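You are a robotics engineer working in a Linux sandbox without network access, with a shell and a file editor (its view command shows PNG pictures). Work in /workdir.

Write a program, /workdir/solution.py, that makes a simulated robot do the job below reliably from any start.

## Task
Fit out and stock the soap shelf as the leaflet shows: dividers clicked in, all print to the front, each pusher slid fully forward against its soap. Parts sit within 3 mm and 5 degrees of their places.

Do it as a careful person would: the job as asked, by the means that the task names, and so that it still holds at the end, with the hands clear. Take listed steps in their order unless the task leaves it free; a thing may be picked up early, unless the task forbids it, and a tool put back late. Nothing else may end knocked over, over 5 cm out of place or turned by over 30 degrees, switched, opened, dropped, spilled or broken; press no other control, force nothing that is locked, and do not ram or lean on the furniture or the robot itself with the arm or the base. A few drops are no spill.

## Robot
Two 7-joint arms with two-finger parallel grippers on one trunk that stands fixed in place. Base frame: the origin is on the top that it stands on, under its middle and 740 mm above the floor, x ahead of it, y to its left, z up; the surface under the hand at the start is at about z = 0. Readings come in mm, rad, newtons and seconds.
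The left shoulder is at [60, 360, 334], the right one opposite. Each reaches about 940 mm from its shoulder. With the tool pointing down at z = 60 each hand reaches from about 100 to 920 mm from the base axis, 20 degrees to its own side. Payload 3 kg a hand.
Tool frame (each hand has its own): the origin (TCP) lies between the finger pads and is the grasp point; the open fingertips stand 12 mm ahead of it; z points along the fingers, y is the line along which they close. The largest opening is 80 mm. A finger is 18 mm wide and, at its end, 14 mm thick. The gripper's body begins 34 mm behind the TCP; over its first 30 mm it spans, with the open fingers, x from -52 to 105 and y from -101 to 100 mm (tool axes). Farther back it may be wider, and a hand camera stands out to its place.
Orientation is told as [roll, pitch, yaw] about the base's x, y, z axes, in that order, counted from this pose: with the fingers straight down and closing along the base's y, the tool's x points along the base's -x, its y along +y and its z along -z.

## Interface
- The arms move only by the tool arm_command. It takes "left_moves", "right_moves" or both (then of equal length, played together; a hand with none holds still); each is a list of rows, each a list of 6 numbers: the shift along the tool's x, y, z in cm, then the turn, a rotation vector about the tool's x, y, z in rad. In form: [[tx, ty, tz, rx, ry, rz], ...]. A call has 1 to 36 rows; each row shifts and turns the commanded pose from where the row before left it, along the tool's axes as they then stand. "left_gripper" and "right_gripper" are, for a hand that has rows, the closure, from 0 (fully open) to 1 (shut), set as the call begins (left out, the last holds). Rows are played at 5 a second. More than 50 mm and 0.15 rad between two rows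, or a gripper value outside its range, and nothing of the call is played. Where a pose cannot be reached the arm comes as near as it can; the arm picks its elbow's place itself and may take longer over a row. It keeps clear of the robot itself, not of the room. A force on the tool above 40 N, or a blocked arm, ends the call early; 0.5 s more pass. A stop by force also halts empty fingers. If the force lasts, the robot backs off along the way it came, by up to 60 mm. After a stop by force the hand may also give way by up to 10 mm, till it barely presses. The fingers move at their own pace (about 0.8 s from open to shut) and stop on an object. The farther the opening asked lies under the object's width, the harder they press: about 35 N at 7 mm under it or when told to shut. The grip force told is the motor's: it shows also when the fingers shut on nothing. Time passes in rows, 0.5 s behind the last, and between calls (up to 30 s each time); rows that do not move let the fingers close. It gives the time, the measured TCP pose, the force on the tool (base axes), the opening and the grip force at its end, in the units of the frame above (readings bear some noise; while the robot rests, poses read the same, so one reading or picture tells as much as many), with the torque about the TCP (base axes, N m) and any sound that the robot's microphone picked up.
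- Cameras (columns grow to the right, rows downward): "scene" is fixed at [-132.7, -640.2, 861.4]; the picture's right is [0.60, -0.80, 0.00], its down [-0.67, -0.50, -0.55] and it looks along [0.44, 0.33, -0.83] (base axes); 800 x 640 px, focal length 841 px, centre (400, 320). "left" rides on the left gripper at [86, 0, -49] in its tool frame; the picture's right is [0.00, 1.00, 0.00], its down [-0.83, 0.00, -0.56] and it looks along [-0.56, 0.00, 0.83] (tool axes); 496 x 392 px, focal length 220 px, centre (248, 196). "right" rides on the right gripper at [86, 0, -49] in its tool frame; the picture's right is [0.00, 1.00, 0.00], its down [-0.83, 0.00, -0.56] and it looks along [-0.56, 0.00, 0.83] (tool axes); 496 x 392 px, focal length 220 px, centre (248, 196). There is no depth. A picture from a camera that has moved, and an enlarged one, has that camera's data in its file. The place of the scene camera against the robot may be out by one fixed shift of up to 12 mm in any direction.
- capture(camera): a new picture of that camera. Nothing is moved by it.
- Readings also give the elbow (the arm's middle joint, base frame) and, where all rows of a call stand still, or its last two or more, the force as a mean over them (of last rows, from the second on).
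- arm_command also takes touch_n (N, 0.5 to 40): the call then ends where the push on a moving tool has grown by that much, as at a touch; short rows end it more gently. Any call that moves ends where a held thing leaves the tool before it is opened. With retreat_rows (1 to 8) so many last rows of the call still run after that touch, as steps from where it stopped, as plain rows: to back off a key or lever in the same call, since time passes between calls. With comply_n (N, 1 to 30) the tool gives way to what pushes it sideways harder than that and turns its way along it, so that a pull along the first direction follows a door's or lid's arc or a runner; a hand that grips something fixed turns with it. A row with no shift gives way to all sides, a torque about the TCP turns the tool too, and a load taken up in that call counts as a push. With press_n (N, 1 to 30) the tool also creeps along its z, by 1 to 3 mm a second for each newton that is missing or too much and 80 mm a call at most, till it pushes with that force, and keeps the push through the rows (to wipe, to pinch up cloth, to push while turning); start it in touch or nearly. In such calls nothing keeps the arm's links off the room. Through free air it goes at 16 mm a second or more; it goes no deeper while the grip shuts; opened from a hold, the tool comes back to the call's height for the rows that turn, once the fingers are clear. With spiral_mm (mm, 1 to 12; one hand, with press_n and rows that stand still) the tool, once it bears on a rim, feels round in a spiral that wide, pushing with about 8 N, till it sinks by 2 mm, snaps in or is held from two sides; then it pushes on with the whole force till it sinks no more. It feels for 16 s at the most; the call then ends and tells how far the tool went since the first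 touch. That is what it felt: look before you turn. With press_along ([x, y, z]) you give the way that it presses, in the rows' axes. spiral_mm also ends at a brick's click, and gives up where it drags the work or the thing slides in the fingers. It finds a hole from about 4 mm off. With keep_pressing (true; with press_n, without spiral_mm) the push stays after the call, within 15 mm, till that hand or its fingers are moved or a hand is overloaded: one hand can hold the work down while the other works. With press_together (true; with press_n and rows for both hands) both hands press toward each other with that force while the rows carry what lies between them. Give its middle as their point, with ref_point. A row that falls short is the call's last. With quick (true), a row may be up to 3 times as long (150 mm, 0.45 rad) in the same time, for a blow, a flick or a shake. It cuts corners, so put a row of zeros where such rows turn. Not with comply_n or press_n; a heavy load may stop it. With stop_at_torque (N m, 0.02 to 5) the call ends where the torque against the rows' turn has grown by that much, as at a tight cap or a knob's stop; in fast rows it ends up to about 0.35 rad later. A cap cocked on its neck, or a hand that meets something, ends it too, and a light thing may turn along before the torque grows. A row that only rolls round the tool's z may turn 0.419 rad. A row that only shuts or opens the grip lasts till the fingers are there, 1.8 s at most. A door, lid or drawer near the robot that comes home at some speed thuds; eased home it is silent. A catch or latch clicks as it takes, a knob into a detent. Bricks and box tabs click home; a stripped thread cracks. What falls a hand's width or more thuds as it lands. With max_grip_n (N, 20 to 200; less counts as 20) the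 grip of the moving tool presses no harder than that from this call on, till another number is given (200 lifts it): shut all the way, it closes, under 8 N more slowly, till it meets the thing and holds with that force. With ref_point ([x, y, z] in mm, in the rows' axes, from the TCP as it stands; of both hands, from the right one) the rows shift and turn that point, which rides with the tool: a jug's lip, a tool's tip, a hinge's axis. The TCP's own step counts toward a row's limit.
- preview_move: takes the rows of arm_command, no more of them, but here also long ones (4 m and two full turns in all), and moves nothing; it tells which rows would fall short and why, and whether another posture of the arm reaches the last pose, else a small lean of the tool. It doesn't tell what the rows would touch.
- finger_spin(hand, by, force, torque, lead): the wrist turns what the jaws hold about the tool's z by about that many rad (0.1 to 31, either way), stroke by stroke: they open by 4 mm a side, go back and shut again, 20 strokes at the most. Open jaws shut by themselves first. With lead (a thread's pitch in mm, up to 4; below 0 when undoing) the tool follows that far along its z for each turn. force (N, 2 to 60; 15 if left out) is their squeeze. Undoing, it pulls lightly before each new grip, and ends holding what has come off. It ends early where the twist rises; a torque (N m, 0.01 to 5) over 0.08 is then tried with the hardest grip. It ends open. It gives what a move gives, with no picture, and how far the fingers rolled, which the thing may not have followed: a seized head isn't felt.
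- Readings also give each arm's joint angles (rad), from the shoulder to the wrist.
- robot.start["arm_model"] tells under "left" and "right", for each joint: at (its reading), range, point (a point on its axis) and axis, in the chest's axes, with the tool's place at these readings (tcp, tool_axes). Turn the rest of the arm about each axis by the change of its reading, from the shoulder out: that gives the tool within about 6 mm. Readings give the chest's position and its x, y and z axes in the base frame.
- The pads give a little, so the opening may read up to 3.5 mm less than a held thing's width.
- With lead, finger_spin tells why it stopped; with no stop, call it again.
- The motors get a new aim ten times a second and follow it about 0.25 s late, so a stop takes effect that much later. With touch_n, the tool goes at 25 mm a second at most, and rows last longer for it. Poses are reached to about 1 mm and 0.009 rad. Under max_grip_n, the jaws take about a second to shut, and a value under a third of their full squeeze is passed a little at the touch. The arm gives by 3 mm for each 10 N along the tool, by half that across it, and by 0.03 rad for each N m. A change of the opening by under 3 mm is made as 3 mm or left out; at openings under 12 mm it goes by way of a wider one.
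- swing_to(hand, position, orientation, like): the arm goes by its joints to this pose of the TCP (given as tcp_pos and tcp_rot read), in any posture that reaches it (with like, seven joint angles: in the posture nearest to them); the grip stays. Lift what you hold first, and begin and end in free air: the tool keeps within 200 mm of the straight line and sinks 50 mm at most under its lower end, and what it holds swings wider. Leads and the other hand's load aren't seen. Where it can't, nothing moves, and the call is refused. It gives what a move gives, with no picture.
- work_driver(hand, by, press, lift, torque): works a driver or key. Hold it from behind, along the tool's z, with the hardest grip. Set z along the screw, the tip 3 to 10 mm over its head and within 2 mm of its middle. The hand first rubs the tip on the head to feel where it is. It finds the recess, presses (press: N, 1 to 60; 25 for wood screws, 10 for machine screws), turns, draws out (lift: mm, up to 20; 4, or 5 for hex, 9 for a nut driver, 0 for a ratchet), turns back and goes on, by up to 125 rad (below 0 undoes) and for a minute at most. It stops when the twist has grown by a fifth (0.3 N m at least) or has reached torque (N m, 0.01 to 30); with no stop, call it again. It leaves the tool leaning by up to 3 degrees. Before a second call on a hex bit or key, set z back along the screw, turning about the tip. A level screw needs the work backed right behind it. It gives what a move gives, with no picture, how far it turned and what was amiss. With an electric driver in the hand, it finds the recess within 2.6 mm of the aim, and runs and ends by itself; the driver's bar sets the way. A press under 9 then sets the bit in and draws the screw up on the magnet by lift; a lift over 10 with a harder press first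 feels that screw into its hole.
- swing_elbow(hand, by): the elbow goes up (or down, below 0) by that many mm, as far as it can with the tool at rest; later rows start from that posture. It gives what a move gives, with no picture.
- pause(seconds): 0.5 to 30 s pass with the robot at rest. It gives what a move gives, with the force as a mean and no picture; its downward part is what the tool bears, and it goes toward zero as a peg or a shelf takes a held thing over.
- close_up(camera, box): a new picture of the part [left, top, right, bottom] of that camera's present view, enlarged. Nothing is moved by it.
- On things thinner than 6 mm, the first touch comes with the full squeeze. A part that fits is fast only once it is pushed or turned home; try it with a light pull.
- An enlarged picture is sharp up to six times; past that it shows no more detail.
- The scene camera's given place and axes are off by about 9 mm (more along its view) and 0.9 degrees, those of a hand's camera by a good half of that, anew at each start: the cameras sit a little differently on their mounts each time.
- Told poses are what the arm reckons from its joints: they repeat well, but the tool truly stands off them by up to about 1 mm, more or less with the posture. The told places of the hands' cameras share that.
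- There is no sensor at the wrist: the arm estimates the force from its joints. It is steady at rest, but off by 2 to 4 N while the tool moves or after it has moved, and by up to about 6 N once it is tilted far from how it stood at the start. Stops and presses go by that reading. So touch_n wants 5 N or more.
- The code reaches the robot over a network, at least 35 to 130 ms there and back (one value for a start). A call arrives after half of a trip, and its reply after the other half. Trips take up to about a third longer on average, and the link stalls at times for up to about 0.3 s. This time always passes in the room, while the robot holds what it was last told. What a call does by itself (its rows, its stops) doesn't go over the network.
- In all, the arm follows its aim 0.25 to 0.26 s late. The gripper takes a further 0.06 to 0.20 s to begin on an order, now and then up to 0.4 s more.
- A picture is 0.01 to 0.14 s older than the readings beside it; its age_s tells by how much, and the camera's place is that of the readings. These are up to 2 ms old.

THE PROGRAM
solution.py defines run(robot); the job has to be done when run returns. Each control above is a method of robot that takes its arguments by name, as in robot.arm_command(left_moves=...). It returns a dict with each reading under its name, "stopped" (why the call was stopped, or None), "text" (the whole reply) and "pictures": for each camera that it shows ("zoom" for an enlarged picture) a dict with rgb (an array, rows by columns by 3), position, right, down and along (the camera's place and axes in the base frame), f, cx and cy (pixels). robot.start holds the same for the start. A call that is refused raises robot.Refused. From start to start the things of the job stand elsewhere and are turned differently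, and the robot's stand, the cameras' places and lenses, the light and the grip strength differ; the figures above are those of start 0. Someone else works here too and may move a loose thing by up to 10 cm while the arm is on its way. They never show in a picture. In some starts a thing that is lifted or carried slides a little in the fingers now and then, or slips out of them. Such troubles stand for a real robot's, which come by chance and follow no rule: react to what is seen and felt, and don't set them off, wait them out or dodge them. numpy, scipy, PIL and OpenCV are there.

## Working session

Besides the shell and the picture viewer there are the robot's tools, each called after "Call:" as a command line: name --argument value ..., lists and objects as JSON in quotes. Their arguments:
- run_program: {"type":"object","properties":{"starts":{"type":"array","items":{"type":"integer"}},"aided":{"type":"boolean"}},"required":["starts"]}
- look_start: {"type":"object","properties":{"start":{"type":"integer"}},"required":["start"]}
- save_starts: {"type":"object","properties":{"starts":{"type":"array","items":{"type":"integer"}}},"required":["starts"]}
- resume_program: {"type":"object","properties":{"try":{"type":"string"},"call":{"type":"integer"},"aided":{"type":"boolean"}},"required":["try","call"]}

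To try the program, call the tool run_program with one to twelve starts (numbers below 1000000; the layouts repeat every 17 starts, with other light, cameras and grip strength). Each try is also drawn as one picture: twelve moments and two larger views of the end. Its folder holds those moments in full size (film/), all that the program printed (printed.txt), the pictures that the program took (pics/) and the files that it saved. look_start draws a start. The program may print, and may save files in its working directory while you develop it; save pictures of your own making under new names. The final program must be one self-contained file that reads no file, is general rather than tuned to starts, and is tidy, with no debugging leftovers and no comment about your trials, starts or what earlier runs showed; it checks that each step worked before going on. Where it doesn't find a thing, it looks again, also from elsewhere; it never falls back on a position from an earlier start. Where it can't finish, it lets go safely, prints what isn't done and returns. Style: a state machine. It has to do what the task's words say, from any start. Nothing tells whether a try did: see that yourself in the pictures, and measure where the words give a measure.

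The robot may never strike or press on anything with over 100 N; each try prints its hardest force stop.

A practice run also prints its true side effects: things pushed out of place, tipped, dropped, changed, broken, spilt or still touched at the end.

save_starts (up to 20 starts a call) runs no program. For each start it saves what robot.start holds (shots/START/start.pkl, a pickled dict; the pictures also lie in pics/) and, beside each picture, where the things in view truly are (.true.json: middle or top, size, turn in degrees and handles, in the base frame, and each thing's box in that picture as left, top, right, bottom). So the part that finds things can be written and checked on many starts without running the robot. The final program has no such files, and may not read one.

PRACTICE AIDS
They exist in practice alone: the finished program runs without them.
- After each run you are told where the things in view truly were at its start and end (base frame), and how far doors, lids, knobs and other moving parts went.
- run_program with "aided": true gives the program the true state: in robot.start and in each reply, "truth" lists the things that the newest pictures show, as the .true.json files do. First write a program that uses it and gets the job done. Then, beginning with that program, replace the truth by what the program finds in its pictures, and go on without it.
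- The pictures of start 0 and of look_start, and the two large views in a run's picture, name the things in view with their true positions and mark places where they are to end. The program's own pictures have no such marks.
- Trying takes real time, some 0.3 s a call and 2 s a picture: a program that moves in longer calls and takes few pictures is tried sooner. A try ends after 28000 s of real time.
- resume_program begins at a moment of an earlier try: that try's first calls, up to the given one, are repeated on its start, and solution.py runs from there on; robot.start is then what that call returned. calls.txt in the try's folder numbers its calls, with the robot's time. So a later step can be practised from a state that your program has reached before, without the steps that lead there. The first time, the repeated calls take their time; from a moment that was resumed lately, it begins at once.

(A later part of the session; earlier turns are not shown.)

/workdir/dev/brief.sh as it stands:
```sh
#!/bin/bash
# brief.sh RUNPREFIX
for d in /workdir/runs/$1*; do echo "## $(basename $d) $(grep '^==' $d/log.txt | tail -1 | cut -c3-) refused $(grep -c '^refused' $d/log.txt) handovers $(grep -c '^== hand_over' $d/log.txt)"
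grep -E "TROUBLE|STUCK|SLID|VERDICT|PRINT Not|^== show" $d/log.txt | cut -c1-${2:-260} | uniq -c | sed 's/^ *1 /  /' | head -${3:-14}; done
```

Call:
run_program --starts '[300,301,302,303,304,305,306,307,308,309,310,312]' --aided true

```text
start 300: the program ran to its end; ended at 1264 s after 831 calls; force stops 0; side effects: none; picture: runs/052_start300/film.png
truly, at the start (base frame, mm): front stop middle [336.0, -451.0, 27.0], turned -73.0 degrees; rose soap ticket middle [260.0, -474.0, 21.0], turned -73.0 degrees; rose soap box middle [608.0, 273.0, 44.0], turned -175.0 degrees; front stop middle [375.0, -439.0, 27.0], turned -73.0 degrees; lemon soap ticket middle [298.0, -462.0, 21.0], turned -73.0 degrees; lemon soap box middle [328.0, 134.0, 44.0], turned -165.0 degrees; lemon soap box middle [535.0, 193.0, 44.0], turned -83.0 degrees; front stop middle [413.0, -428.0, 27.0], turned -73.0 degrees; ocean soap ticket middle [221.0, -485.0, 21.0], turned -73.0 degrees; ocean soap box middle [206.0, 174.0, 44.0], turned 156.0 degrees; ocean soap box middle [290.0, 438.0, 44.0], turned -69.0 degrees; offer sign middle [429.0, 249.0, 82.0], turned -89.0 degrees; divider middle [330.0, -231.0, 30.0], turned -96.0 degrees; divider middle [326.0, -266.0, 30.0], turned -96.0 degrees; divider middle [322.0, -302.0, 30.0], turned -96.0 degrees; divider middle [318.0, -338.0, 30.0], turned -96.0 degrees
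truly, at the end (base frame, mm): front stop middle [273.0, -49.0, 35.0], turned -90.0 degrees; rose soap ticket middle [235.0, 17.0, 29.0], turned -90.0 degrees; rose soap box middle [325.0, 17.0, 60.0], turned -90.0 degrees; rose soap box middle [293.0, 16.0, 60.0], turned -90.0 degrees; front stop middle [273.0, 16.0, 35.0], turned -90.0 degrees; lemon soap ticket middle [233.0, -51.0, 29.0], turned -90.0 degrees; lemon soap box middle [294.0, -51.0, 60.0], turned -90.0 degrees; lemon soap box middle [326.0, -51.0, 60.0], turned -90.0 degrees; front stop middle [273.0, -115.0, 35.0], turned -90.0 degrees; ocean soap ticket middle [233.0, -116.0, 29.0], turned -90.0 degrees; ocean soap box middle [294.0, -116.0, 60.0], turned -90.0 degrees; ocean soap box middle [326.0, -117.0, 60.0], turned -90.0 degrees; offer sign middle [433.0, -50.0, 90.0], turned -90.0 degrees; divider middle [350.0, -149.0, 38.0], turned -90.0 degrees; divider middle [350.0, -83.0, 38.0], turned -90.0 degrees; divider middle [350.0, -17.0, 38.0], turned -90.0 degrees
The shelf is fitted out and stocked.

start 301: the program ran to its end; ended at 1908 s after 1238 calls; force stops 0; side effects: none; picture: runs/052_start301/film.png
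truly, at the start (base frame, mm): front stop middle [320.0, -568.0, 27.0], turned -103.0 degrees; rose soap ticket middle [242.0, -550.0, 21.0], turned -103.0 degrees; rose soap box middle [567.0, 177.0, 44.0], turned 30.0 degrees; rose soap box middle [279.0, 89.0, 44.0], turned 62.0 degrees; front stop middle [359.0, -577.0, 27.0], turned -103.0 degrees; lemon soap ticket middle [281.0, -559.0, 21.0], turned -103.0 degrees; lemon soap box middle [482.0, 75.0, 44.0], turned 3.0 degrees; front stop middle [398.0, -586.0, 27.0], turned -103.0 degrees; ocean soap ticket middle [203.0, -541.0, 21.0], turned -103.0 degrees; ocean soap box middle [291.0, 342.0, 44.0], turned -10.0 degrees; offer sign middle [428.0, 172.0, 82.0], turned -91.0 degrees; divider middle [292.0, -318.0, 30.0], turned -102.0 degrees; divider middle [284.0, -353.0, 30.0], turned -102.0 degrees; divider middle [276.0, -388.0, 30.0], turned -102.0 degrees; divider middle [268.0, -423.0, 30.0], turned -102.0 degrees; left pusher middle [407.0, -84.0, 44.0], slid to -0.0 (shut 0.0, open 118.0)
truly, at the end (base frame, mm): front stop middle [273.0, -84.0, 35.0], turned -90.0 degrees; rose soap ticket middle [234.0, -85.0, 29.0], turned -90.0 degrees; rose soap box middle [294.0, -85.0, 60.0], turned -90.0 degrees; rose soap box middle [326.0, -84.0, 60.0], turned -90.0 degrees; front stop middle [272.0, -216.0, 35.0], turned -90.0 degrees; lemon soap ticket middle [233.0, -150.0, 29.0], turned -90.0 degrees; lemon soap box middle [326.0, -150.0, 60.0], turned -90.0 degrees; lemon soap box middle [294.0, -151.0, 60.0], turned -90.0 degrees; front stop middle [272.0, -149.0, 35.0], turned -90.0 degrees; ocean soap ticket middle [234.0, -217.0, 29.0], turned -90.0 degrees; ocean soap box middle [294.0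, -216.0, 60.0], turned -90.0 degrees; ocean soap box middle [326.0, -215.0, 60.0], turned -90.0 degrees; offer sign middle [433.0, -149.0, 90.0], turned -90.0 degrees; divider middle [350.0, -183.0, 38.0], turned -90.0 degrees; divider middle [350.0, -51.0, 38.0], turned -90.0 degrees; divider middle [350.0, -117.0, 38.0], turned -90.0 degrees
truly, parts that move: left pusher slides from 0 (shut) to 118 (open) mm: -0 at the start, -0 to -0 on the way, -0 at the end; right pusher slides from 0 (shut) to 118 (open) mm: 0 at the start, 0 to 0 on the way, 0 at the end
The shelf is fitted out and stocked.

start 302: the program ran to its end; ended at 1388 s after 952 calls; force stops 0; side effects: none; picture: runs/052_start302/film.png
truly, at the start (base frame, mm): front stop middle [364.0, -342.0, 27.0], turned -81.0 degrees; rose soap ticket middle [285.0, -355.0, 21.0], turned -81.0 degrees; rose soap box middle [56.0, 208.0, 44.0], turned -166.0 degrees; rose soap box middle [269.0, 407.0, 44.0], turned -32.0 degrees; front stop middle [404.0, -335.0, 27.0], turned -81.0 degrees; lemon soap ticket middle [325.0, -348.0, 21.0], turned -81.0 degrees; lemon soap box middle [388.0, 246.0, 44.0], turned -172.0 degrees; lemon soap box middle [241.0, 312.0, 44.0], turned 116.0 degrees; front stop middle [443.0, -328.0, 27.0], turned -81.0 degrees; ocean soap ticket middle [246.0, -361.0, 21.0], turned -81.0 degrees; ocean soap box middle [164.0, 219.0, 44.0], turned 73.0 degrees; ocean soap box middle [431.0, 468.0, 44.0], turned -39.0 degrees; offer sign middle [583.0, 295.0, 82.0], turned -74.0 degrees; divider middle [307.0, -119.0, 30.0], turned -75.0 degrees; divider middle [316.0, -154.0, 30.0], turned -75.0 degrees; divider middle [326.0, -189.0, 30.0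], turned -75.0 degrees
truly, at the end (base frame, mm): front stop middle [273.0, 116.0, 35.0], turned -90.0 degrees; rose soap ticket middle [234.0, 117.0, 29.0], turned -91.0 degrees; rose soap box middle [326.0, 117.0, 60.0], turned -90.0 degrees; rose soap box middle [294.0, 116.0, 60.0], turned -90.0 degrees; front stop middle [273.0, 50.0, 35.0], turned -90.0 degrees; lemon soap ticket middle [234.0, 50.0, 29.0], turned -90.0 degrees; lemon soap box middle [326.0, 50.0, 60.0], turned -90.0 degrees; lemon soap box middle [294.0, 51.0, 60.0], turned -90.0 degrees; front stop middle [273.0, -16.0, 35.0], turned -90.0 degrees; ocean soap ticket middle [234.0, -15.0, 29.0], turned -90.0 degrees; ocean soap box middle [325.0, -16.0, 60.0], turned -90.0 degrees; ocean soap box middle [293.0, -15.0, 60.0], turned -90.0 degrees; offer sign middle [433.0, 50.0, 90.0], turned -90.0 degrees; divider middle [349.0, -49.0, 38.0], turned -90.0 degrees; divider middle [350.0, 17.0, 38.0], turned -90.0 degrees; divider middle [350.0, 83.0, 38.0], turned -90.0 degrees
The shelf is fitted out and stocked.

start 303: the program ran to its end; ended at 1485 s after 921 calls; force stops 0; side effects: none; picture: runs/052_start303/film.png
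truly, at the start (base frame, mm): front stop middle [371.0, -340.0, 27.0], turned -77.0 degrees; rose soap ticket middle [293.0, -358.0, 21.0], turned -77.0 degrees; rose soap box middle [245.0, 427.0, 44.0], turned -52.0 degrees; rose soap box middle [490.0, 15.0, 44.0], turned -100.0 degrees; front stop middle [410.0, -330.0, 27.0], turned -77.0 degrees; lemon soap ticket middle [332.0, -349.0, 21.0], turned -77.0 degrees; lemon soap box middle [168.0, 95.0, 44.0], turned 59.0 degrees; lemon soap box middle [286.0, 299.0, 44.0], turned 119.0 degrees; front stop middle [449.0, -321.0, 27.0], turned -77.0 degrees; ocean soap ticket middle [255.0, -368.0, 21.0], turned -77.0 degrees; ocean soap box middle [130.0, 185.0, 44.0], turned -85.0 degrees; ocean soap box middle [435.0, 418.0, 44.0], turned 18.0 degrees; offer sign middle [361.0, 280.0, 82.0], turned -90.0 degrees; divider middle [305.0, -120.0, 30.0], turned -99.0 degrees; divider middle [299.0, -156.0, 30.0], turned -99.0 degrees; divider middle [293.0, -191.0, 30.0], turned -99.0 degrees
truly, at the end (base frame, mm): front stop middle [273.0, 116.0, 35.0], turned -90.0 degrees; rose soap ticket middle [234.0, 116.0, 29.0], turned -90.0 degrees; rose soap box middle [326.0, 116.0, 60.0], turned -90.0 degrees; rose soap box middle [294.0, 116.0, 60.0], turned -90.0 degrees; front stop middle [273.0, 50.0, 35.0], turned -90.0 degrees; lemon soap ticket middle [234.0, 50.0, 29.0], turned -89.0 degrees; lemon soap box middle [294.0, 51.0, 60.0], turned -90.0 degrees; lemon soap box middle [326.0, 50.0, 60.0], turned -90.0 degrees; front stop middle [273.0, -16.0, 35.0], turned -90.0 degrees; ocean soap ticket middle [235.0, -17.0, 29.0], turned -90.0 degrees; ocean soap box middle [326.0, -16.0, 60.0], turned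 -90.0 degrees; ocean soap box middle [294.0, -15.0, 60.0], turned -90.0 degrees; offer sign middle [433.0, 51.0, 90.0], turned -90.0 degrees; divider middle [350.0, 149.0, 38.0], turned -90.0 degrees; divider middle [350.0, -49.0, 38.0], turned -90.0 degrees; divider middle [350.0, 17.0, 38.0], turned -90.0 degrees
The shelf is fitted out and stocked.

start 304: the program ran to its end; ended at 1169 s after 810 calls; force stops 0; side effects: none; picture: runs/052_start304/film.png
truly, at the start (base frame, mm): front stop middle [370.0, -336.0, 27.0], turned -91.0 degrees; rose soap ticket middle [290.0, -335.0, 21.0], turned -91.0 degrees; rose soap box middle [517.0, 379.0, 44.0], turned 168.0 degrees; rose soap box middle [253.0, 456.0, 44.0], turned 87.0 degrees; front stop middle [410.0, -337.0, 27.0], turned -91.0 degrees; lemon soap ticket middle [330.0, -335.0, 21.0], turned -91.0 degrees; lemon soap box middle [295.0, 267.0, 44.0], turned 107.0 degrees; lemon soap box middle [369.0, 454.0, 44.0], turned 124.0 degrees; front stop middle [450.0, -337.0, 27.0], turned -91.0 degrees; ocean soap ticket middle [250.0, -334.0, 21.0], turned -91.0 degrees; ocean soap box middle [399.0, 167.0, 44.0], turned 103.0 degrees; ocean soap box middle [171.0, 71.0, 44.0], turned 132.0 degrees; offer sign middle [451.0, 285.0, 82.0], turned -90.0 degrees; divider middle [318.0, -153.0, 30.0], turned -93.0 degrees; divider middle [316.0, -189.0, 30.0], turned -93.0 degrees; divider middle [314.0, -225.0, 30.0], turned -93.0 degrees
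truly, at the end (base frame, mm): front stop middle [273.0, 67.0, 35.0], turned -90.0 degrees; rose soap ticket middle [234.0, 67.0, 29.0], turned -90.0 degrees; rose soap box middle [294.0, 67.0, 60.0], turned -90.0 degrees; rose soap box middle [326.0, 65.0, 60.0], turned -90.0 degrees; front stop middle [271.0, 1.0, 35.0], turned -90.0 degrees; lemon soap ticket middle [234.0, 1.0, 29.0], turned -90.0 degrees; lemon soap box middle [326.0, -1.0, 60.0], turned -90.0 degrees; lemon soap box middle [294.0, -1.0, 60.0], turned -90.0 degrees; front stop middle [273.0, -65.0, 35.0], turned -90.0 degrees; ocean soap ticket middle [234.0, -67.0, 29.0], turned -90.0 degrees; ocean soap box middle [294.0, -66.0, 60.0], turned -90.0 degrees; ocean soap box middle [326.0, -66.0, 60.0], turned -90.0 degrees; offer sign middle [434.0, 0.0, 90.0], turned -90.0 degrees; divider middle [350.0, -99.0, 38.0], turned -90.0 degrees; divider middle [350.0, -33.0, 38.0], turned -90.0 degrees; divider middle [350.0, 33.0, 38.0], turned -90.0 degrees
The shelf is fitted out and stocked.

start 305: the program ran to its end; ended at 1620 s after 1005 calls; force stops 0; side effects: none; picture: runs/052_start305/film.png
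truly, at the start (base frame, mm): front stop middle [338.0, -241.0, 27.0], turned -96.0 degrees; rose soap ticket middle [259.0, -233.0, 21.0], turned -96.0 degrees; rose soap box middle [307.0, 527.0, 44.0], turned -30.0 degrees; rose soap box middle [122.0, 154.0, 44.0], turned 170.0 degrees; front stop middle [378.0, -245.0, 27.0], turned -96.0 degrees; lemon soap ticket middle [298.0, -237.0, 21.0], turned -96.0 degrees; lemon soap box middle [271.0, 427.0, 44.0], turned 128.0 degrees; lemon soap box middle [232.0, 316.0, 44.0], turned 32.0 degrees; front stop middle [418.0, -249.0, 27.0], turned -96.0 degrees; ocean soap ticket middle [219.0, -229.0, 21.0], turned -96.0 degrees; ocean soap box middle [404.0, 317.0, 44.0], turned -131.0 degrees; ocean soap box middle [531.0, 450.0, 44.0], turned -24.0 degrees; offer sign middle [449.0, 474.0, 82.0], turned -92.0 degrees; divider middle [318.0, -39.0, 30.0], turned -90.0 degrees; divider middle [318.0, -75.0, 30.0], turned -90.0 degrees; divider middle [318.0, -111.0, 30.0], turned -90.0 degrees
truly, at the end (base frame, mm): front stop middle [271.0, 149.0, 35.0], turned -90.0 degrees; rose soap ticket middle [233.0, 216.0, 29.0], turned -90.0 degrees; rose soap box middle [326.0, 217.0, 60.0], turned -90.0 degrees; rose soap box middle [294.0, 216.0, 60.0], turned -90.0 degrees; front stop middle [273.0, 216.0, 35.0], turned -90.0 degrees; lemon soap ticket middle [233.0, 150.0, 29.0], turned -90.0 degrees; lemon soap box middle [294.0, 150.0, 60.0], turned -90.0 degrees; lemon soap box middle [326.0, 150.0, 60.0], turned -90.0 degrees; front stop middle [273.0, 84.0, 35.0], turned -90.0 degrees; ocean soap ticket middle [234.0, 84.0, 29.0], turned -90.0 degrees; ocean soap box middle [326.0, 83.0, 60.0], turned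 -90.0 degrees; ocean soap box middle [294.0, 83.0, 60.0], turned -90.0 degrees; offer sign middle [434.0, 150.0, 90.0], turned -90.0 degrees; divider middle [350.0, 117.0, 38.0], turned -90.0 degrees; divider middle [350.0, 51.0, 38.0], turned -90.0 degrees; divider middle [350.0, 183.0, 38.0], turned -90.0 degrees
The shelf is fitted out and stocked.

start 306: the program ran to its end; ended at 1452 s after 955 calls; force stops 0; side effects: none; picture: runs/052_start306/film.png
truly, at the start (base frame, mm): front stop middle [377.0, -555.0, 27.0], turned -102.0 degrees; rose soap ticket middle [299.0, -538.0, 21.0], turned -102.0 degrees; rose soap box middle [108.0, 199.0, 44.0], turned -106.0 degrees; rose soap box middle [516.0, -218.0, 44.0], turned -89.0 degrees; front stop middle [416.0, -564.0, 27.0], turned -102.0 degrees; lemon soap ticket middle [338.0, -547.0, 21.0], turned -102.0 degrees; lemon soap box middle [490.0, 290.0, 44.0], turned -176.0 degrees; lemon soap box middle [328.0, 23.0, 44.0], turned 43.0 degrees; front stop middle [456.0, -573.0, 27.0], turned -102.0 degrees; ocean soap ticket middle [260.0, -530.0, 21.0], turned -102.0 degrees; ocean soap box middle [315.0, 109.0, 44.0], turned -62.0 degrees; ocean soap box middle [560.0, 169.0, 44.0], turned 121.0 degrees; offer sign middle [425.0, 129.0, 82.0], turned -86.0 degrees; divider middle [371.0, -327.0, 30.0], turned -89.0 degrees; divider middle [371.0, -363.0, 30.0], turned -89.0 degrees; divider middle [372.0, -399.0, 30.0], turned -89.0 degrees
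truly, at the end (base frame, mm): front stop middle [273.0, -83.0, 35.0], turned -90.0 degrees; rose soap ticket middle [234.0, -84.0, 29.0], turned -90.0 degrees; rose soap box middle [326.0, -84.0, 60.0], turned -90.0 degrees; rose soap box middle [294.0, -84.0, 60.0], turned -90.0 degrees; front stop middle [272.0, -149.0, 35.0], turned -90.0 degrees; lemon soap ticket middle [233.0, -150.0, 29.0], turned -90.0 degrees; lemon soap box middle [326.0, -150.0, 60.0], turned -90.0 degrees; lemon soap box middle [294.0, -149.0, 60.0], turned -90.0 degrees; front stop middle [272.0, -216.0, 35.0], turned -90.0 degrees; ocean soap ticket middle [234.0, -215.0, 29.0], turned -89.0 degrees; ocean soap box middle [326.0, -216.0, 60.0], turned -90.0 degrees; ocean soap box middle [294.0, -216.0, 60.0], turned -90.0 degrees; offer sign middle [433.0, -149.0, 90.0], turned -90.0 degrees; divider middle [350.0, -249.0, 38.0], turned -90.0 degrees; divider middle [350.0, -183.0, 38.0], turned -90.0 degrees; divider middle [350.0, -117.0, 38.0], turned -90.0 degrees
The shelf is fitted out and stocked.

start 307: the program ran to its end; ended at 1383 s after 910 calls; force stops 0; side effects: none; picture: runs/052_start307/film.png
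truly, at the start (base frame, mm): front stop middle [367.0, -438.0, 27.0], turned -81.0 degrees; rose soap ticket middle [288.0, -451.0, 21.0], turned -81.0 degrees; rose soap box middle [304.0, 142.0, 44.0], turned 93.0 degrees; rose soap box middle [162.0, 192.0, 44.0], turned 69.0 degrees; front stop middle [407.0, -432.0, 27.0], turned -81.0 degrees; lemon soap ticket middle [328.0, -444.0, 21.0], turned -81.0 degrees; lemon soap box middle [272.0, 298.0, 44.0], turned -121.0 degrees; lemon soap box middle [476.0, 396.0, 44.0], turned 169.0 degrees; front stop middle [446.0, -426.0, 27.0], turned -81.0 degrees; ocean soap ticket middle [248.0, -457.0, 21.0], turned -81.0 degrees; ocean soap box middle [495.0, 54.0, 44.0], turned -32.0 degrees; ocean soap box middle [234.0, 194.0, 44.0], turned -80.0 degrees; offer sign middle [423.0, 216.0, 82.0], turned -73.0 degrees; divider middle [316.0, -221.0, 30.0], turned -89.0 degrees; divider middle [316.0, -257.0, 30.0], turned -89.0 degrees; divider middle [317.0, -293.0, 30.0], turned -89.0 degrees
truly, at the end (base frame, mm): front stop middle [273.0, 17.0, 35.0], turned -90.0 degrees; rose soap ticket middle [234.0, 16.0, 29.0], turned -90.0 degrees; rose soap box middle [294.0, 16.0, 60.0], turned -90.0 degrees; rose soap box middle [326.0, 16.0, 60.0], turned -90.0 degrees; front stop middle [273.0, -49.0, 35.0], turned -90.0 degrees; lemon soap ticket middle [233.0, -50.0, 29.0], turned -90.0 degrees; lemon soap box middle [326.0, -51.0, 60.0], turned -90.0 degrees; lemon soap box middle [294.0, -48.0, 60.0], turned -90.0 degrees; front stop middle [273.0, -116.0, 35.0], turned -90.0 degrees; ocean soap ticket middle [233.0, -116.0, 29.0], turned -89.0 degrees; ocean soap box middle [326.0, -114.0, 60.0],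 turned -90.0 degrees; ocean soap box middle [294.0, -115.0, 60.0], turned -90.0 degrees; offer sign middle [433.0, -49.0, 90.0], turned -90.0 degrees; divider middle [350.0, -149.0, 38.0], turned -90.0 degrees; divider middle [350.0, -83.0, 38.0], turned -90.0 degrees; divider middle [350.0, -17.0, 38.0], turned -90.0 degrees
The shelf is fitted out and stocked.

start 308: the program ran to its end; ended at 1387 s after 906 calls; force stops 0; side effects: none; picture: runs/052_start308/film.png
truly, at the start (base frame, mm): front stop middle [344.0, -533.0, 27.0], turned -83.0 degrees; rose soap ticket middle [265.0, -542.0, 21.0], turned -83.0 degrees; rose soap box middle [271.0, 154.0, 44.0], turned 141.0 degrees; rose soap box middle [92.0, 58.0, 44.0], turned 6.0 degrees; front stop middle [384.0, -528.0, 27.0], turned -83.0 degrees; lemon soap ticket middle [304.0, -538.0, 21.0], turned -83.0 degrees; lemon soap box middle [551.0, 92.0, 44.0], turned -23.0 degrees; front stop middle [423.0, -523.0, 27.0], turned -83.0 degrees; ocean soap ticket middle [225.0, -547.0, 21.0], turned -83.0 degrees; ocean soap box middle [405.0, 345.0, 44.0], turned -48.0 degrees; ocean soap box middle [102.0, -69.0, 44.0], turned 146.0 degrees; offer sign middle [435.0, 105.0, 82.0], turned -101.0 degrees; divider middle [310.0, -310.0, 30.0], turned -94.0 degrees; divider middle [308.0, -345.0, 30.0], turned -94.0 degrees; divider middle [305.0, -381.0, 30.0], turned -94.0 degrees; divider middle [302.0, -417.0, 30.0], turned -94.0 degrees
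truly, at the end (base frame, mm): front stop middle [273.0, -84.0, 35.0], turned -90.0 degrees; rose soap ticket middle [233.0, -84.0, 29.0], turned -90.0 degrees; rose soap box middle [294.0, -85.0, 60.0], turned -90.0 degrees; rose soap box middle [326.0, -84.0, 60.0], turned -90.0 degrees; front stop middle [273.0, -216.0, 35.0], turned -90.0 degrees; lemon soap ticket middle [233.0, -150.0, 29.0], turned -90.0 degrees; lemon soap box middle [326.0, -150.0, 60.0], turned -90.0 degrees; lemon soap box middle [294.0, -150.0, 60.0], turned -90.0 degrees; front stop middle [271.0, -149.0, 35.0], turned -90.0 degrees; ocean soap ticket middle [234.0, -216.0, 29.0], turned -90.0 degrees; ocean soap box middle [294.0, -215.0, 60.0], turned -90.0 degrees; ocean soap box middle [326.0, -215.0, 60.0], turned -90.0 degrees; offer sign middle [433.0, -149.0, 90.0], turned -90.0 degrees; divider middle [350.0, -249.0, 38.0], turned -90.0 degrees; divider middle [350.0, -183.0, 38.0], turned -90.0 degrees; divider middle [350.0, -51.0, 38.0], turned -90.0 degrees
The shelf is fitted out and stocked.

start 309: the program ran to its end; ended at 1226 s after 774 calls; force stops 0; side effects: none; picture: runs/052_start309/film.png
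truly, at the start (base frame, mm): front stop middle [368.0, -548.0, 27.0], turned -83.0 degrees; rose soap ticket middle [289.0, -558.0, 21.0], turned -83.0 degrees; rose soap box middle [342.0, 213.0, 44.0], turned -92.0 degrees; rose soap box middle [320.0, 77.0, 44.0], turned 116.0 degrees; front stop middle [408.0, -543.0, 27.0], turned -83.0 degrees; lemon soap ticket middle [329.0, -553.0, 21.0], turned -83.0 degrees; lemon soap box middle [178.0, -178.0, 44.0], turned 85.0 degrees; lemon soap box middle [130.0, 41.0, 44.0], turned 48.0 degrees; front stop middle [448.0, -538.0, 27.0], turned -83.0 degrees; ocean soap ticket middle [249.0, -563.0, 21.0], turned -83.0 degrees; ocean soap box middle [201.0, 184.0, 44.0], turned 56.0 degrees; ocean soap box middle [350.0, 311.0, 44.0], turned 87.0 degrees; offer sign middle [468.0, 151.0, 82.0], turned -97.0 degrees; divider middle [350.0, -327.0, 30.0], turned -95.0 degrees; divider middle [347.0, -362.0, 30.0], turned -95.0 degrees; divider middle [344.0, -398.0, 30.0], turned -95.0 degrees
truly, at the end (base frame, mm): front stop middle [273.0, -84.0, 35.0], turned -90.0 degrees; rose soap ticket middle [234.0, -84.0, 29.0], turned -90.0 degrees; rose soap box middle [294.0, -84.0, 60.0], turned -90.0 degrees; rose soap box middle [326.0, -85.0, 60.0], turned -90.0 degrees; front stop middle [272.0, -215.0, 35.0], turned -90.0 degrees; lemon soap ticket middle [234.0, -150.0, 29.0], turned -89.0 degrees; lemon soap box middle [326.0, -150.0, 60.0], turned -90.0 degrees; lemon soap box middle [294.0, -149.0, 60.0], turned -90.0 degrees; front stop middle [272.0, -150.0, 35.0], turned -90.0 degrees; ocean soap ticket middle [234.0, -216.0, 29.0], turned -90.0 degrees; ocean soap box middle [326.0, -215.0, 60.0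], turned -90.0 degrees; ocean soap box middle [294.0, -214.0, 60.0], turned -90.0 degrees; offer sign middle [434.0, -150.0, 90.0], turned -90.0 degrees; divider middle [350.0, -117.0, 38.0], turned -90.0 degrees; divider middle [350.0, -51.0, 38.0], turned -90.0 degrees; divider middle [350.0, -249.0, 38.0], turned -90.0 degrees
The shelf is fitted out and stocked.

start 310: the program ran to its end; ended at 1965 s after 1218 calls; force stops 0; side effects: none; picture: runs/052_start310/film.png
truly, at the start (base frame, mm): front stop middle [273.0, -568.0, 27.0], turned -94.0 degrees; rose soap ticket middle [193.0, -563.0, 21.0], turned -94.0 degrees; rose soap box middle [448.0, -151.0, 44.0], turned 131.0 degrees; front stop middle [313.0, -571.0, 27.0], turned -94.0 degrees; lemon soap ticket middle [233.0, -566.0, 21.0], turned -94.0 degrees; lemon soap box middle [174.0, 104.0, 44.0], turned -87.0 degrees; lemon soap box middle [282.0, 248.0, 44.0], turned 13.0 degrees; front stop middle [353.0, -574.0, 27.0], turned -94.0 degrees; ocean soap ticket middle [153.0, -560.0, 21.0], turned -94.0 degrees; ocean soap box middle [197.0, 178.0, 44.0], turned -162.0 degrees; ocean soap box middle [410.0, 244.0, 44.0], turned 101.0 degrees; offer sign middle [423.0, 81.0, 82.0], turned -97.0 degrees; divider middle [343.0, -366.0, 30.0], turned -99.0 degrees; divider middle [338.0, -401.0, 30.0], turned -99.0 degrees; divider middle [332.0, -437.0, 30.0], turned -99.0 degrees; divider middle [327.0, -472.0, 30.0], turned -99.0 degrees
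truly, at the end (base frame, mm): front stop middle [223.0, -199.0, 35.0], turned -90.0 degrees; rose soap ticket middle [185.0, -135.0, 29.0], turned -90.0 degrees; rose soap box middle [276.0, -134.0, 60.0], turned -90.0 degrees; rose soap box middle [244.0, -134.0, 60.0], turned -90.0 degrees; front stop middle [222.0, -266.0, 35.0], turned -90.0 degrees; lemon soap ticket middle [185.0, -199.0, 29.0], turned -90.0 degrees; lemon soap box middle [244.0, -200.0, 60.0], turned -90.0 degrees; lemon soap box middle [276.0, -199.0, 60.0], turned -90.0 degrees; front stop middle [223.0, -135.0, 35.0], turned -90.0 degrees; ocean soap ticket middle [200.0, -266.0, 26.0], turned -91.0 degrees; ocean soap box middle [277.0, -265.0, 60.0], turned -90.0 degrees; ocean soap box middle [245.0, -264.0, 60.0], turned -90.0 degrees; offer sign middle [384.0, -201.0, 90.0], turned -90.0 degrees; divider middle [300.0, -101.0, 38.0], turned -90.0 degrees; divider middle [300.0, -299.0, 38.0], turned -90.0 degrees; divider middle [300.0, -233.0, 38.0], turned -90.0 degrees
Not done: ocean ticket (it leans)

start 312: the program ran to its end; ended at 1862 s after 1131 calls; force stops 0; side effects: none; picture: runs/052_start312/film.png
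truly, at the start (base frame, mm): front stop middle [258.0, -587.0, 27.0], turned -77.0 degrees; rose soap ticket middle [180.0, -604.0, 21.0], turned -77.0 degrees; rose soap box middle [207.0, -23.0, 44.0], turned -14.0 degrees; front stop middle [297.0, -578.0, 27.0], turned -77.0 degrees; lemon soap ticket middle [219.0, -595.0, 21.0], turned -77.0 degrees; lemon soap box middle [252.0, 128.0, 44.0], turned 11.0 degrees; lemon soap box middle [484.0, -8.0, 44.0], turned -103.0 degrees; front stop middle [336.0, -569.0, 27.0], turned -77.0 degrees; ocean soap ticket middle [141.0, -613.0, 21.0], turned -77.0 degrees; ocean soap box middle [92.0, 29.0, 44.0], turned -53.0 degrees; ocean soap box middle [80.0, 129.0, 44.0], turned -92.0 degrees; offer sign middle [376.0, 111.0, 82.0], turned -85.0 degrees; divider middle [309.0, -376.0, 30.0], turned -91.0 degrees; divider middle [309.0, -412.0, 30.0], turned -91.0 degrees; divider middle [309.0, -448.0, 30.0], turned -91.0 degrees; divider middle [308.0, -484.0, 30.0], turned -91.0 degrees
truly, at the end (base frame, mm): front stop middle [223.0, -266.0, 35.0], turned -90.0 degrees; rose soap ticket middle [185.0, -134.0, 29.0], turned -90.0 degrees; rose soap box middle [276.0, -134.0, 60.0], turned -90.0 degrees; rose soap box middle [244.0, -135.0, 60.0], turned -90.0 degrees; front stop middle [223.0, -200.0, 35.0], turned -90.0 degrees; lemon soap ticket middle [183.0, -200.0, 29.0], turned -90.0 degrees; lemon soap box middle [244.0, -201.0, 60.0], turned -90.0 degrees; lemon soap box middle [276.0, -201.0, 60.0], turned -90.0 degrees; front stop middle [221.0, -134.0, 35.0], turned -90.0 degrees; ocean soap ticket middle [183.0, -267.0, 29.0], turned -90.0 degrees; ocean soap box middle [276.0, -265.0, 60.0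], turned -90.0 degrees; ocean soap box middle [244.0, -267.0, 60.0], turned -90.0 degrees; offer sign middle [384.0, -200.0, 90.0], turned -90.0 degrees; divider middle [300.0, -101.0, 38.0], turned -90.0 degrees; divider middle [300.0, -299.0, 38.0], turned -90.0 degrees; divider middle [300.0, -167.0, 38.0], turned -90.0 degrees
The shelf is fitted out and stocked.
```

```bash
cd /workdir; dev/brief.sh 052 200 10; grep -a -n "plan ocean ticket" runs/052_start310/log.txt | cut -c1-250
```

```text
## 052_start300  report  call 829 t=1263 real=948 refused 2 handovers 0
     SLID
  VERDICT ['divider ?', 'rose ticket [1.6 0.8 0.5] tilt 4 yaw -0']
## 052_start301  report  call 1236 t=1908 real=1434 refused 1 handovers 4
  TROUBLE the front stop has slipped out of the right hand
  TROUBLE the fingers did not close on the front stop
  TROUBLE the lemon soap has slipped out of the left hand
  TROUBLE the rose soap has slipped out of the left hand
  TROUBLE the lemon soap has slipped out of the right hand
     SLID
  VERDICT ['divider ?', 'front stop [-1.2  0.5  0. ] tilt 4 yaw -0']
## 052_start302  report  call 950 t=1388 real=1111 refused 2 handovers 2
  TROUBLE the sign did not go in
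  VERDICT ['divider ?']
## 052_start303  report  call 919 t=1485 real=1127 refused 1 handovers 3
  TROUBLE the divider has slipped out of the left hand
      2    SLID
  VERDICT ['divider [ 2.8 -1.5  0. ] tilt 0 yaw -1', 'divider ?', 'front stop [ 2.7 -0.5  0. ] tilt 0 yaw -1', 'first rose soap [ 2.4 -0.8  0. ] tilt 0 yaw -1', 'second rose soap [ 2.4 -1.2  0. ] tilt 0
## 052_start304  report  call 808 t=1169 real=847 refused 0 handovers 2
     SLID
  VERDICT ['divider ?']
## 052_start305  report  call 1003 t=1620 real=1231 refused 1 handovers 0
  TROUBLE the divider has slipped out of the left hand
  TROUBLE the rose soap has slipped out of the left hand
     SLID
  VERDICT ['divider ?', 'front stop [-1.7 -1.9  0. ] tilt 4 yaw 0']
## 052_start306  report  call 953 t=1452 real=1115 refused 6 handovers 2
  VERDICT ['divider ?', 'front stop [-0.9  0.6  0. ] tilt 4 yaw -0', 'front stop [-0.9 -0.4  0. ] tilt 4 yaw -0']
## 052_start307  report  call 908 t=1382 real=1168 refused 6 handovers 1
  TROUBLE the lemon ticket has slipped out of the right hand
  VERDICT ['divider ?']
## 052_start308  report  call 904 t=1387 real=1051 refused 3 handovers 0
     SLID
      2 TROUBLE the sign is not where it was
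  VERDICT ['divider ?', 'front stop [-1.6  0.5  0. ] tilt 4 yaw 0']
## 052_start309  report  call 772 t=1226 real=938 refused 2 handovers 0
  VERDICT ['divider ?', 'front stop [-0.6  1.1  0. ] tilt 4 yaw 0']
## 052_start310  report  call 1216 t=1965 real=1551 refused 3 handovers 5
  PRINT Not done: ocean ticket (it leans)
  VERDICT ['divider ?', 'front stop [-0.8 -0.3  0. ] tilt 5 yaw 0', 'ocean ticket [16.  -0.3 -2.5] tilt 101 yaw -1']
## 052_start312  report  call 1129 t=1862 real=1509 refused 2 handovers 7
      2    SLID
  VERDICT ['divider ?', 'front stop [-1.5  0.1  0. ] tilt 4 yaw -0', 'ocean ticket [-1.  -0.8  0.5] tilt 4 yaw -0']
635:  plan ocean ticket [ 155. -560.] ocean ticket cost 42.0 [('right', 'Z/y o9 l-26 a0', 0, 121), ('left', 'x/Z o13 l0 a0', 0, 0), ('right', 'X/y o13 l0 a9', 0, 0), ('left', 'Z/y o4 l0 a6', 5, 31)]
```

```bash
cd /workdir; sed -n '635,$p' runs/052_start310/log.txt | grep -av "swing" | awk '/== carry/{f=1} f' | head -42 | cut -c1-210; grep -a "LEAN\|nudged\|^== straighten\|review ocean ticket" -A0 runs/052_start310/log.txt | grep -av "^--" | cut -c1-150 | head -20
```

```text
== carry  call 726 t=1161 real=1030
== insert  call 734 t=1173 real=1038
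   shelf hidden
   TRUE ocean ticket d [15.7  0.4 12.4] tilt 80 believed 0.2 OFF
   fit 122 held ocean ticket sup 0.33 n 237 d [0.42 0.04 0.33] [ 4.9 -3.4  3.2]
   fit 123 wide ocean ticket sup 0.46 n 237 d [-1.9  -0.09  4.14] [   5.3 -214.7    7. ]
    glide l [ 191.2 -265.8   74.5] err [ 0.3 -0.1 -0.4] [ 2.  2. -0.] F [ 1. -0. -0.] w 51.1 {'touch_n': 9} 
   shelf hidden
    glide l [ 191.2 -265.8   69.5] err [-0.7  0.2 -0.3] [ 2.  2. -0.] F [ 2. -0. -0.] w 51.1 {'touch_n': 10} 
    glide l [ 191.2 -265.8   67.5] err [ 0.3 -0.1 -0.1] [-4. -1.  2.] F [-0.  0. -2.] w 51.1 {'touch_n': 10} 
    glide l [ 191.2 -265.8   66. ] err [ 0.2 -0.1  0.7] [-4. -1. -0.] F [-1.  0. -0.] w 51.1 {'touch_n': 10} 
    glide l [ 191.4 -265.9   58.5] err [-0.3  0.1 -0.1] [0. 0. 0.] F [-1.  1. -2.] w 51.1 {'touch_n': 7} 
   touched ocean ticket (0, 0) [-0.09 -0.14  4.91] 11.0
   seated [-0.09 -0.14  4.91] 
== release  call 743 t=1182 real=1046
    glide l [ 191.1 -265.9   88.3] err [ 0.1  0.4 -0.1] [ 0. -0.  2.] F [ 1. -2. -1.] w 58.9  
    glide l [ 191.1 -266.   109.3] err [-0.5 -0.4 -0.4] [0. 0. 0.] F [ 0. -1. -2.] w 58.9  
== next_step  call 747 t=1187 real=1048
== choose  call 747 t=1187 real=1048
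  plan lemon ticket [ 234. -566.] lemon ticket cost 17.4 [('right', 'Z/y o5 l0 a0', 0, 121), ('right', 'Z/y o5 l0 a0', 6, 31)]
== approach  call 747 t=1187 real=1069
   fit 124 holder sup 1.00 n 164 d [-0.79  0.79  0.06] [ 0.  -0.   6.9]
== grasp  call 757 t=1219 real=1082
    glide r [ 233.1 -564.8   63. ] err [ 0.4 -0.5  0.4] [ 0.  0. -4.] F [-1.  2. -0.] w 68.2  
   fit 125 resting lemon ticket sup 0.86 n 164 d [ 0.81 -0.14  1.27] [ 1.1 -8.2 -1.8]
    glide r [ 233.9 -565.    55.3] err [-0.3  0.5  0.1] [-0.  0. -2.] F [-1.  2. -1.] w 68.2  
    glide r [ 233.9 -565.    45.3] err [-0.1 -0.5 -0.5] [-0.  0. -2.] F [-1.  2.  1.] w 68.2 {'touch_n': 7} 
   closed 51.1 [-0.4  2.3  1.3] [-0.05  0.48  0.57 -0.   -0.   -0.01]
    glide r [ 233.8 -565.5   74.7] err [0.  0.7 0.4] [0. 0. 0.] F [ 0.  2. -1.] w 51.1  
    glide r [ 233.8 -565.5  165.7] err [ 0.5  0.2 -0.2] [-2.  7. -2.] F [-1.  1. -1.] w 51.1  
== hold  call 764 t=1230 real=1088
   TRUE lemon ticket d [ 0.9 -0.6 -1.6] tilt 0 believed 0.4 
   fit 126 held lemon ticket sup 1.00 n 232 d [-0.14  0.36  0.15] [ 2.6  5.9 -2.1]
== carry  call 765 t=1230 real=1089
refused it found no way there; n r [ 0.82 -0.21  0.51  2.65  1.45 -0.04  0.98] [ 0.61 -0.1   0.78  2.61  2.05 -0.2   1.31] other [-0.84 -0.65 -0.02  2.47 -0.01  1.3   0.02] room 106 gap 170 [12, 2]
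refused it found no way there; n r [ 0.51 -0.1   0.63  2.73  1.91 -0.1   0.94] [ 0.13 -0.02  1.15  2.37  2.74 -0.32  1.44] other [-0.84 -0.65 -0.02  2.47 -0.01  1.3   0.02] room 119 gap 147 [17, 2]
refused it found no way there; n r [ 0.09 -0.01  1.02  2.72 -0.62 -0.26  0.57] [-1.02 -0.02  1.94  2.72 -1.6  -0.33  0.52] other [-0.84 -0.65 -0.02  2.47 -0.01  1.3   0.02] room 38 gap 200 [24, 2]
== hold  call 776 t=1260 real=1133
   TRUE lemon ticket d [ 0.6 -1.  -1.5] tilt 37 believed 37.5 
   fit 127 held lemon ticket sup 0.97 n 222 d [-0.12 -0.1  -0.2 ] [-3.2  0.6 -0.5]
  onward [('left', 'z/Y o13 l0 a0', 0, 0), ('right', 'Z/Y o5 l-5 a0', 6, 31)]
== hand_over  call 777 t=1260 real=1143
   fit 156 review ocean ticket sup 0.56 n 437 d [-0.51 -1.33 -0.38] [  4.2 -26.1  11.1]
   LEAN sign -10.1 mm true 4
   LEAN ocean ticket 5.1 mm true 101
   LEAN rose ticket -3.8 mm true 8
   LEAN lemon ticket 0.9 mm true 0
== straighten  call 932 t=1509 real=1306
   nudged ocean ticket 1.0 [ 193.9 -259.9   57.8] [2.8  0.37 0.37]
   nudged rose ticket -1.0 [ 173.7 -133.2   51.8] [ 0.    3.04 -0.  ]
   LEAN sign -10.1 mm true 4
   LEAN ocean ticket 5.1 mm true 101
   LEAN rose ticket 1.6 mm true 2
   LEAN lemon ticket 0.9 mm true 0
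== straighten  call 968 t=1571 real=1337
   nudged ocean ticket 1.0 [ 192.6 -258.2   57.5] [2.8  0.37 0.37]
   LEAN sign -9.6 mm true 4
   LEAN ocean ticket 5.1 mm true 101
   LEAN rose ticket 1.0 mm true 2
   LEAN lemon ticket 0.3 mm true 0
== straighten  call 988 t=1603 real=1356
   nudged ocean ticket 1.0 [ 192.4 -260.    57.8] [2.8  0.37 0.37]
```

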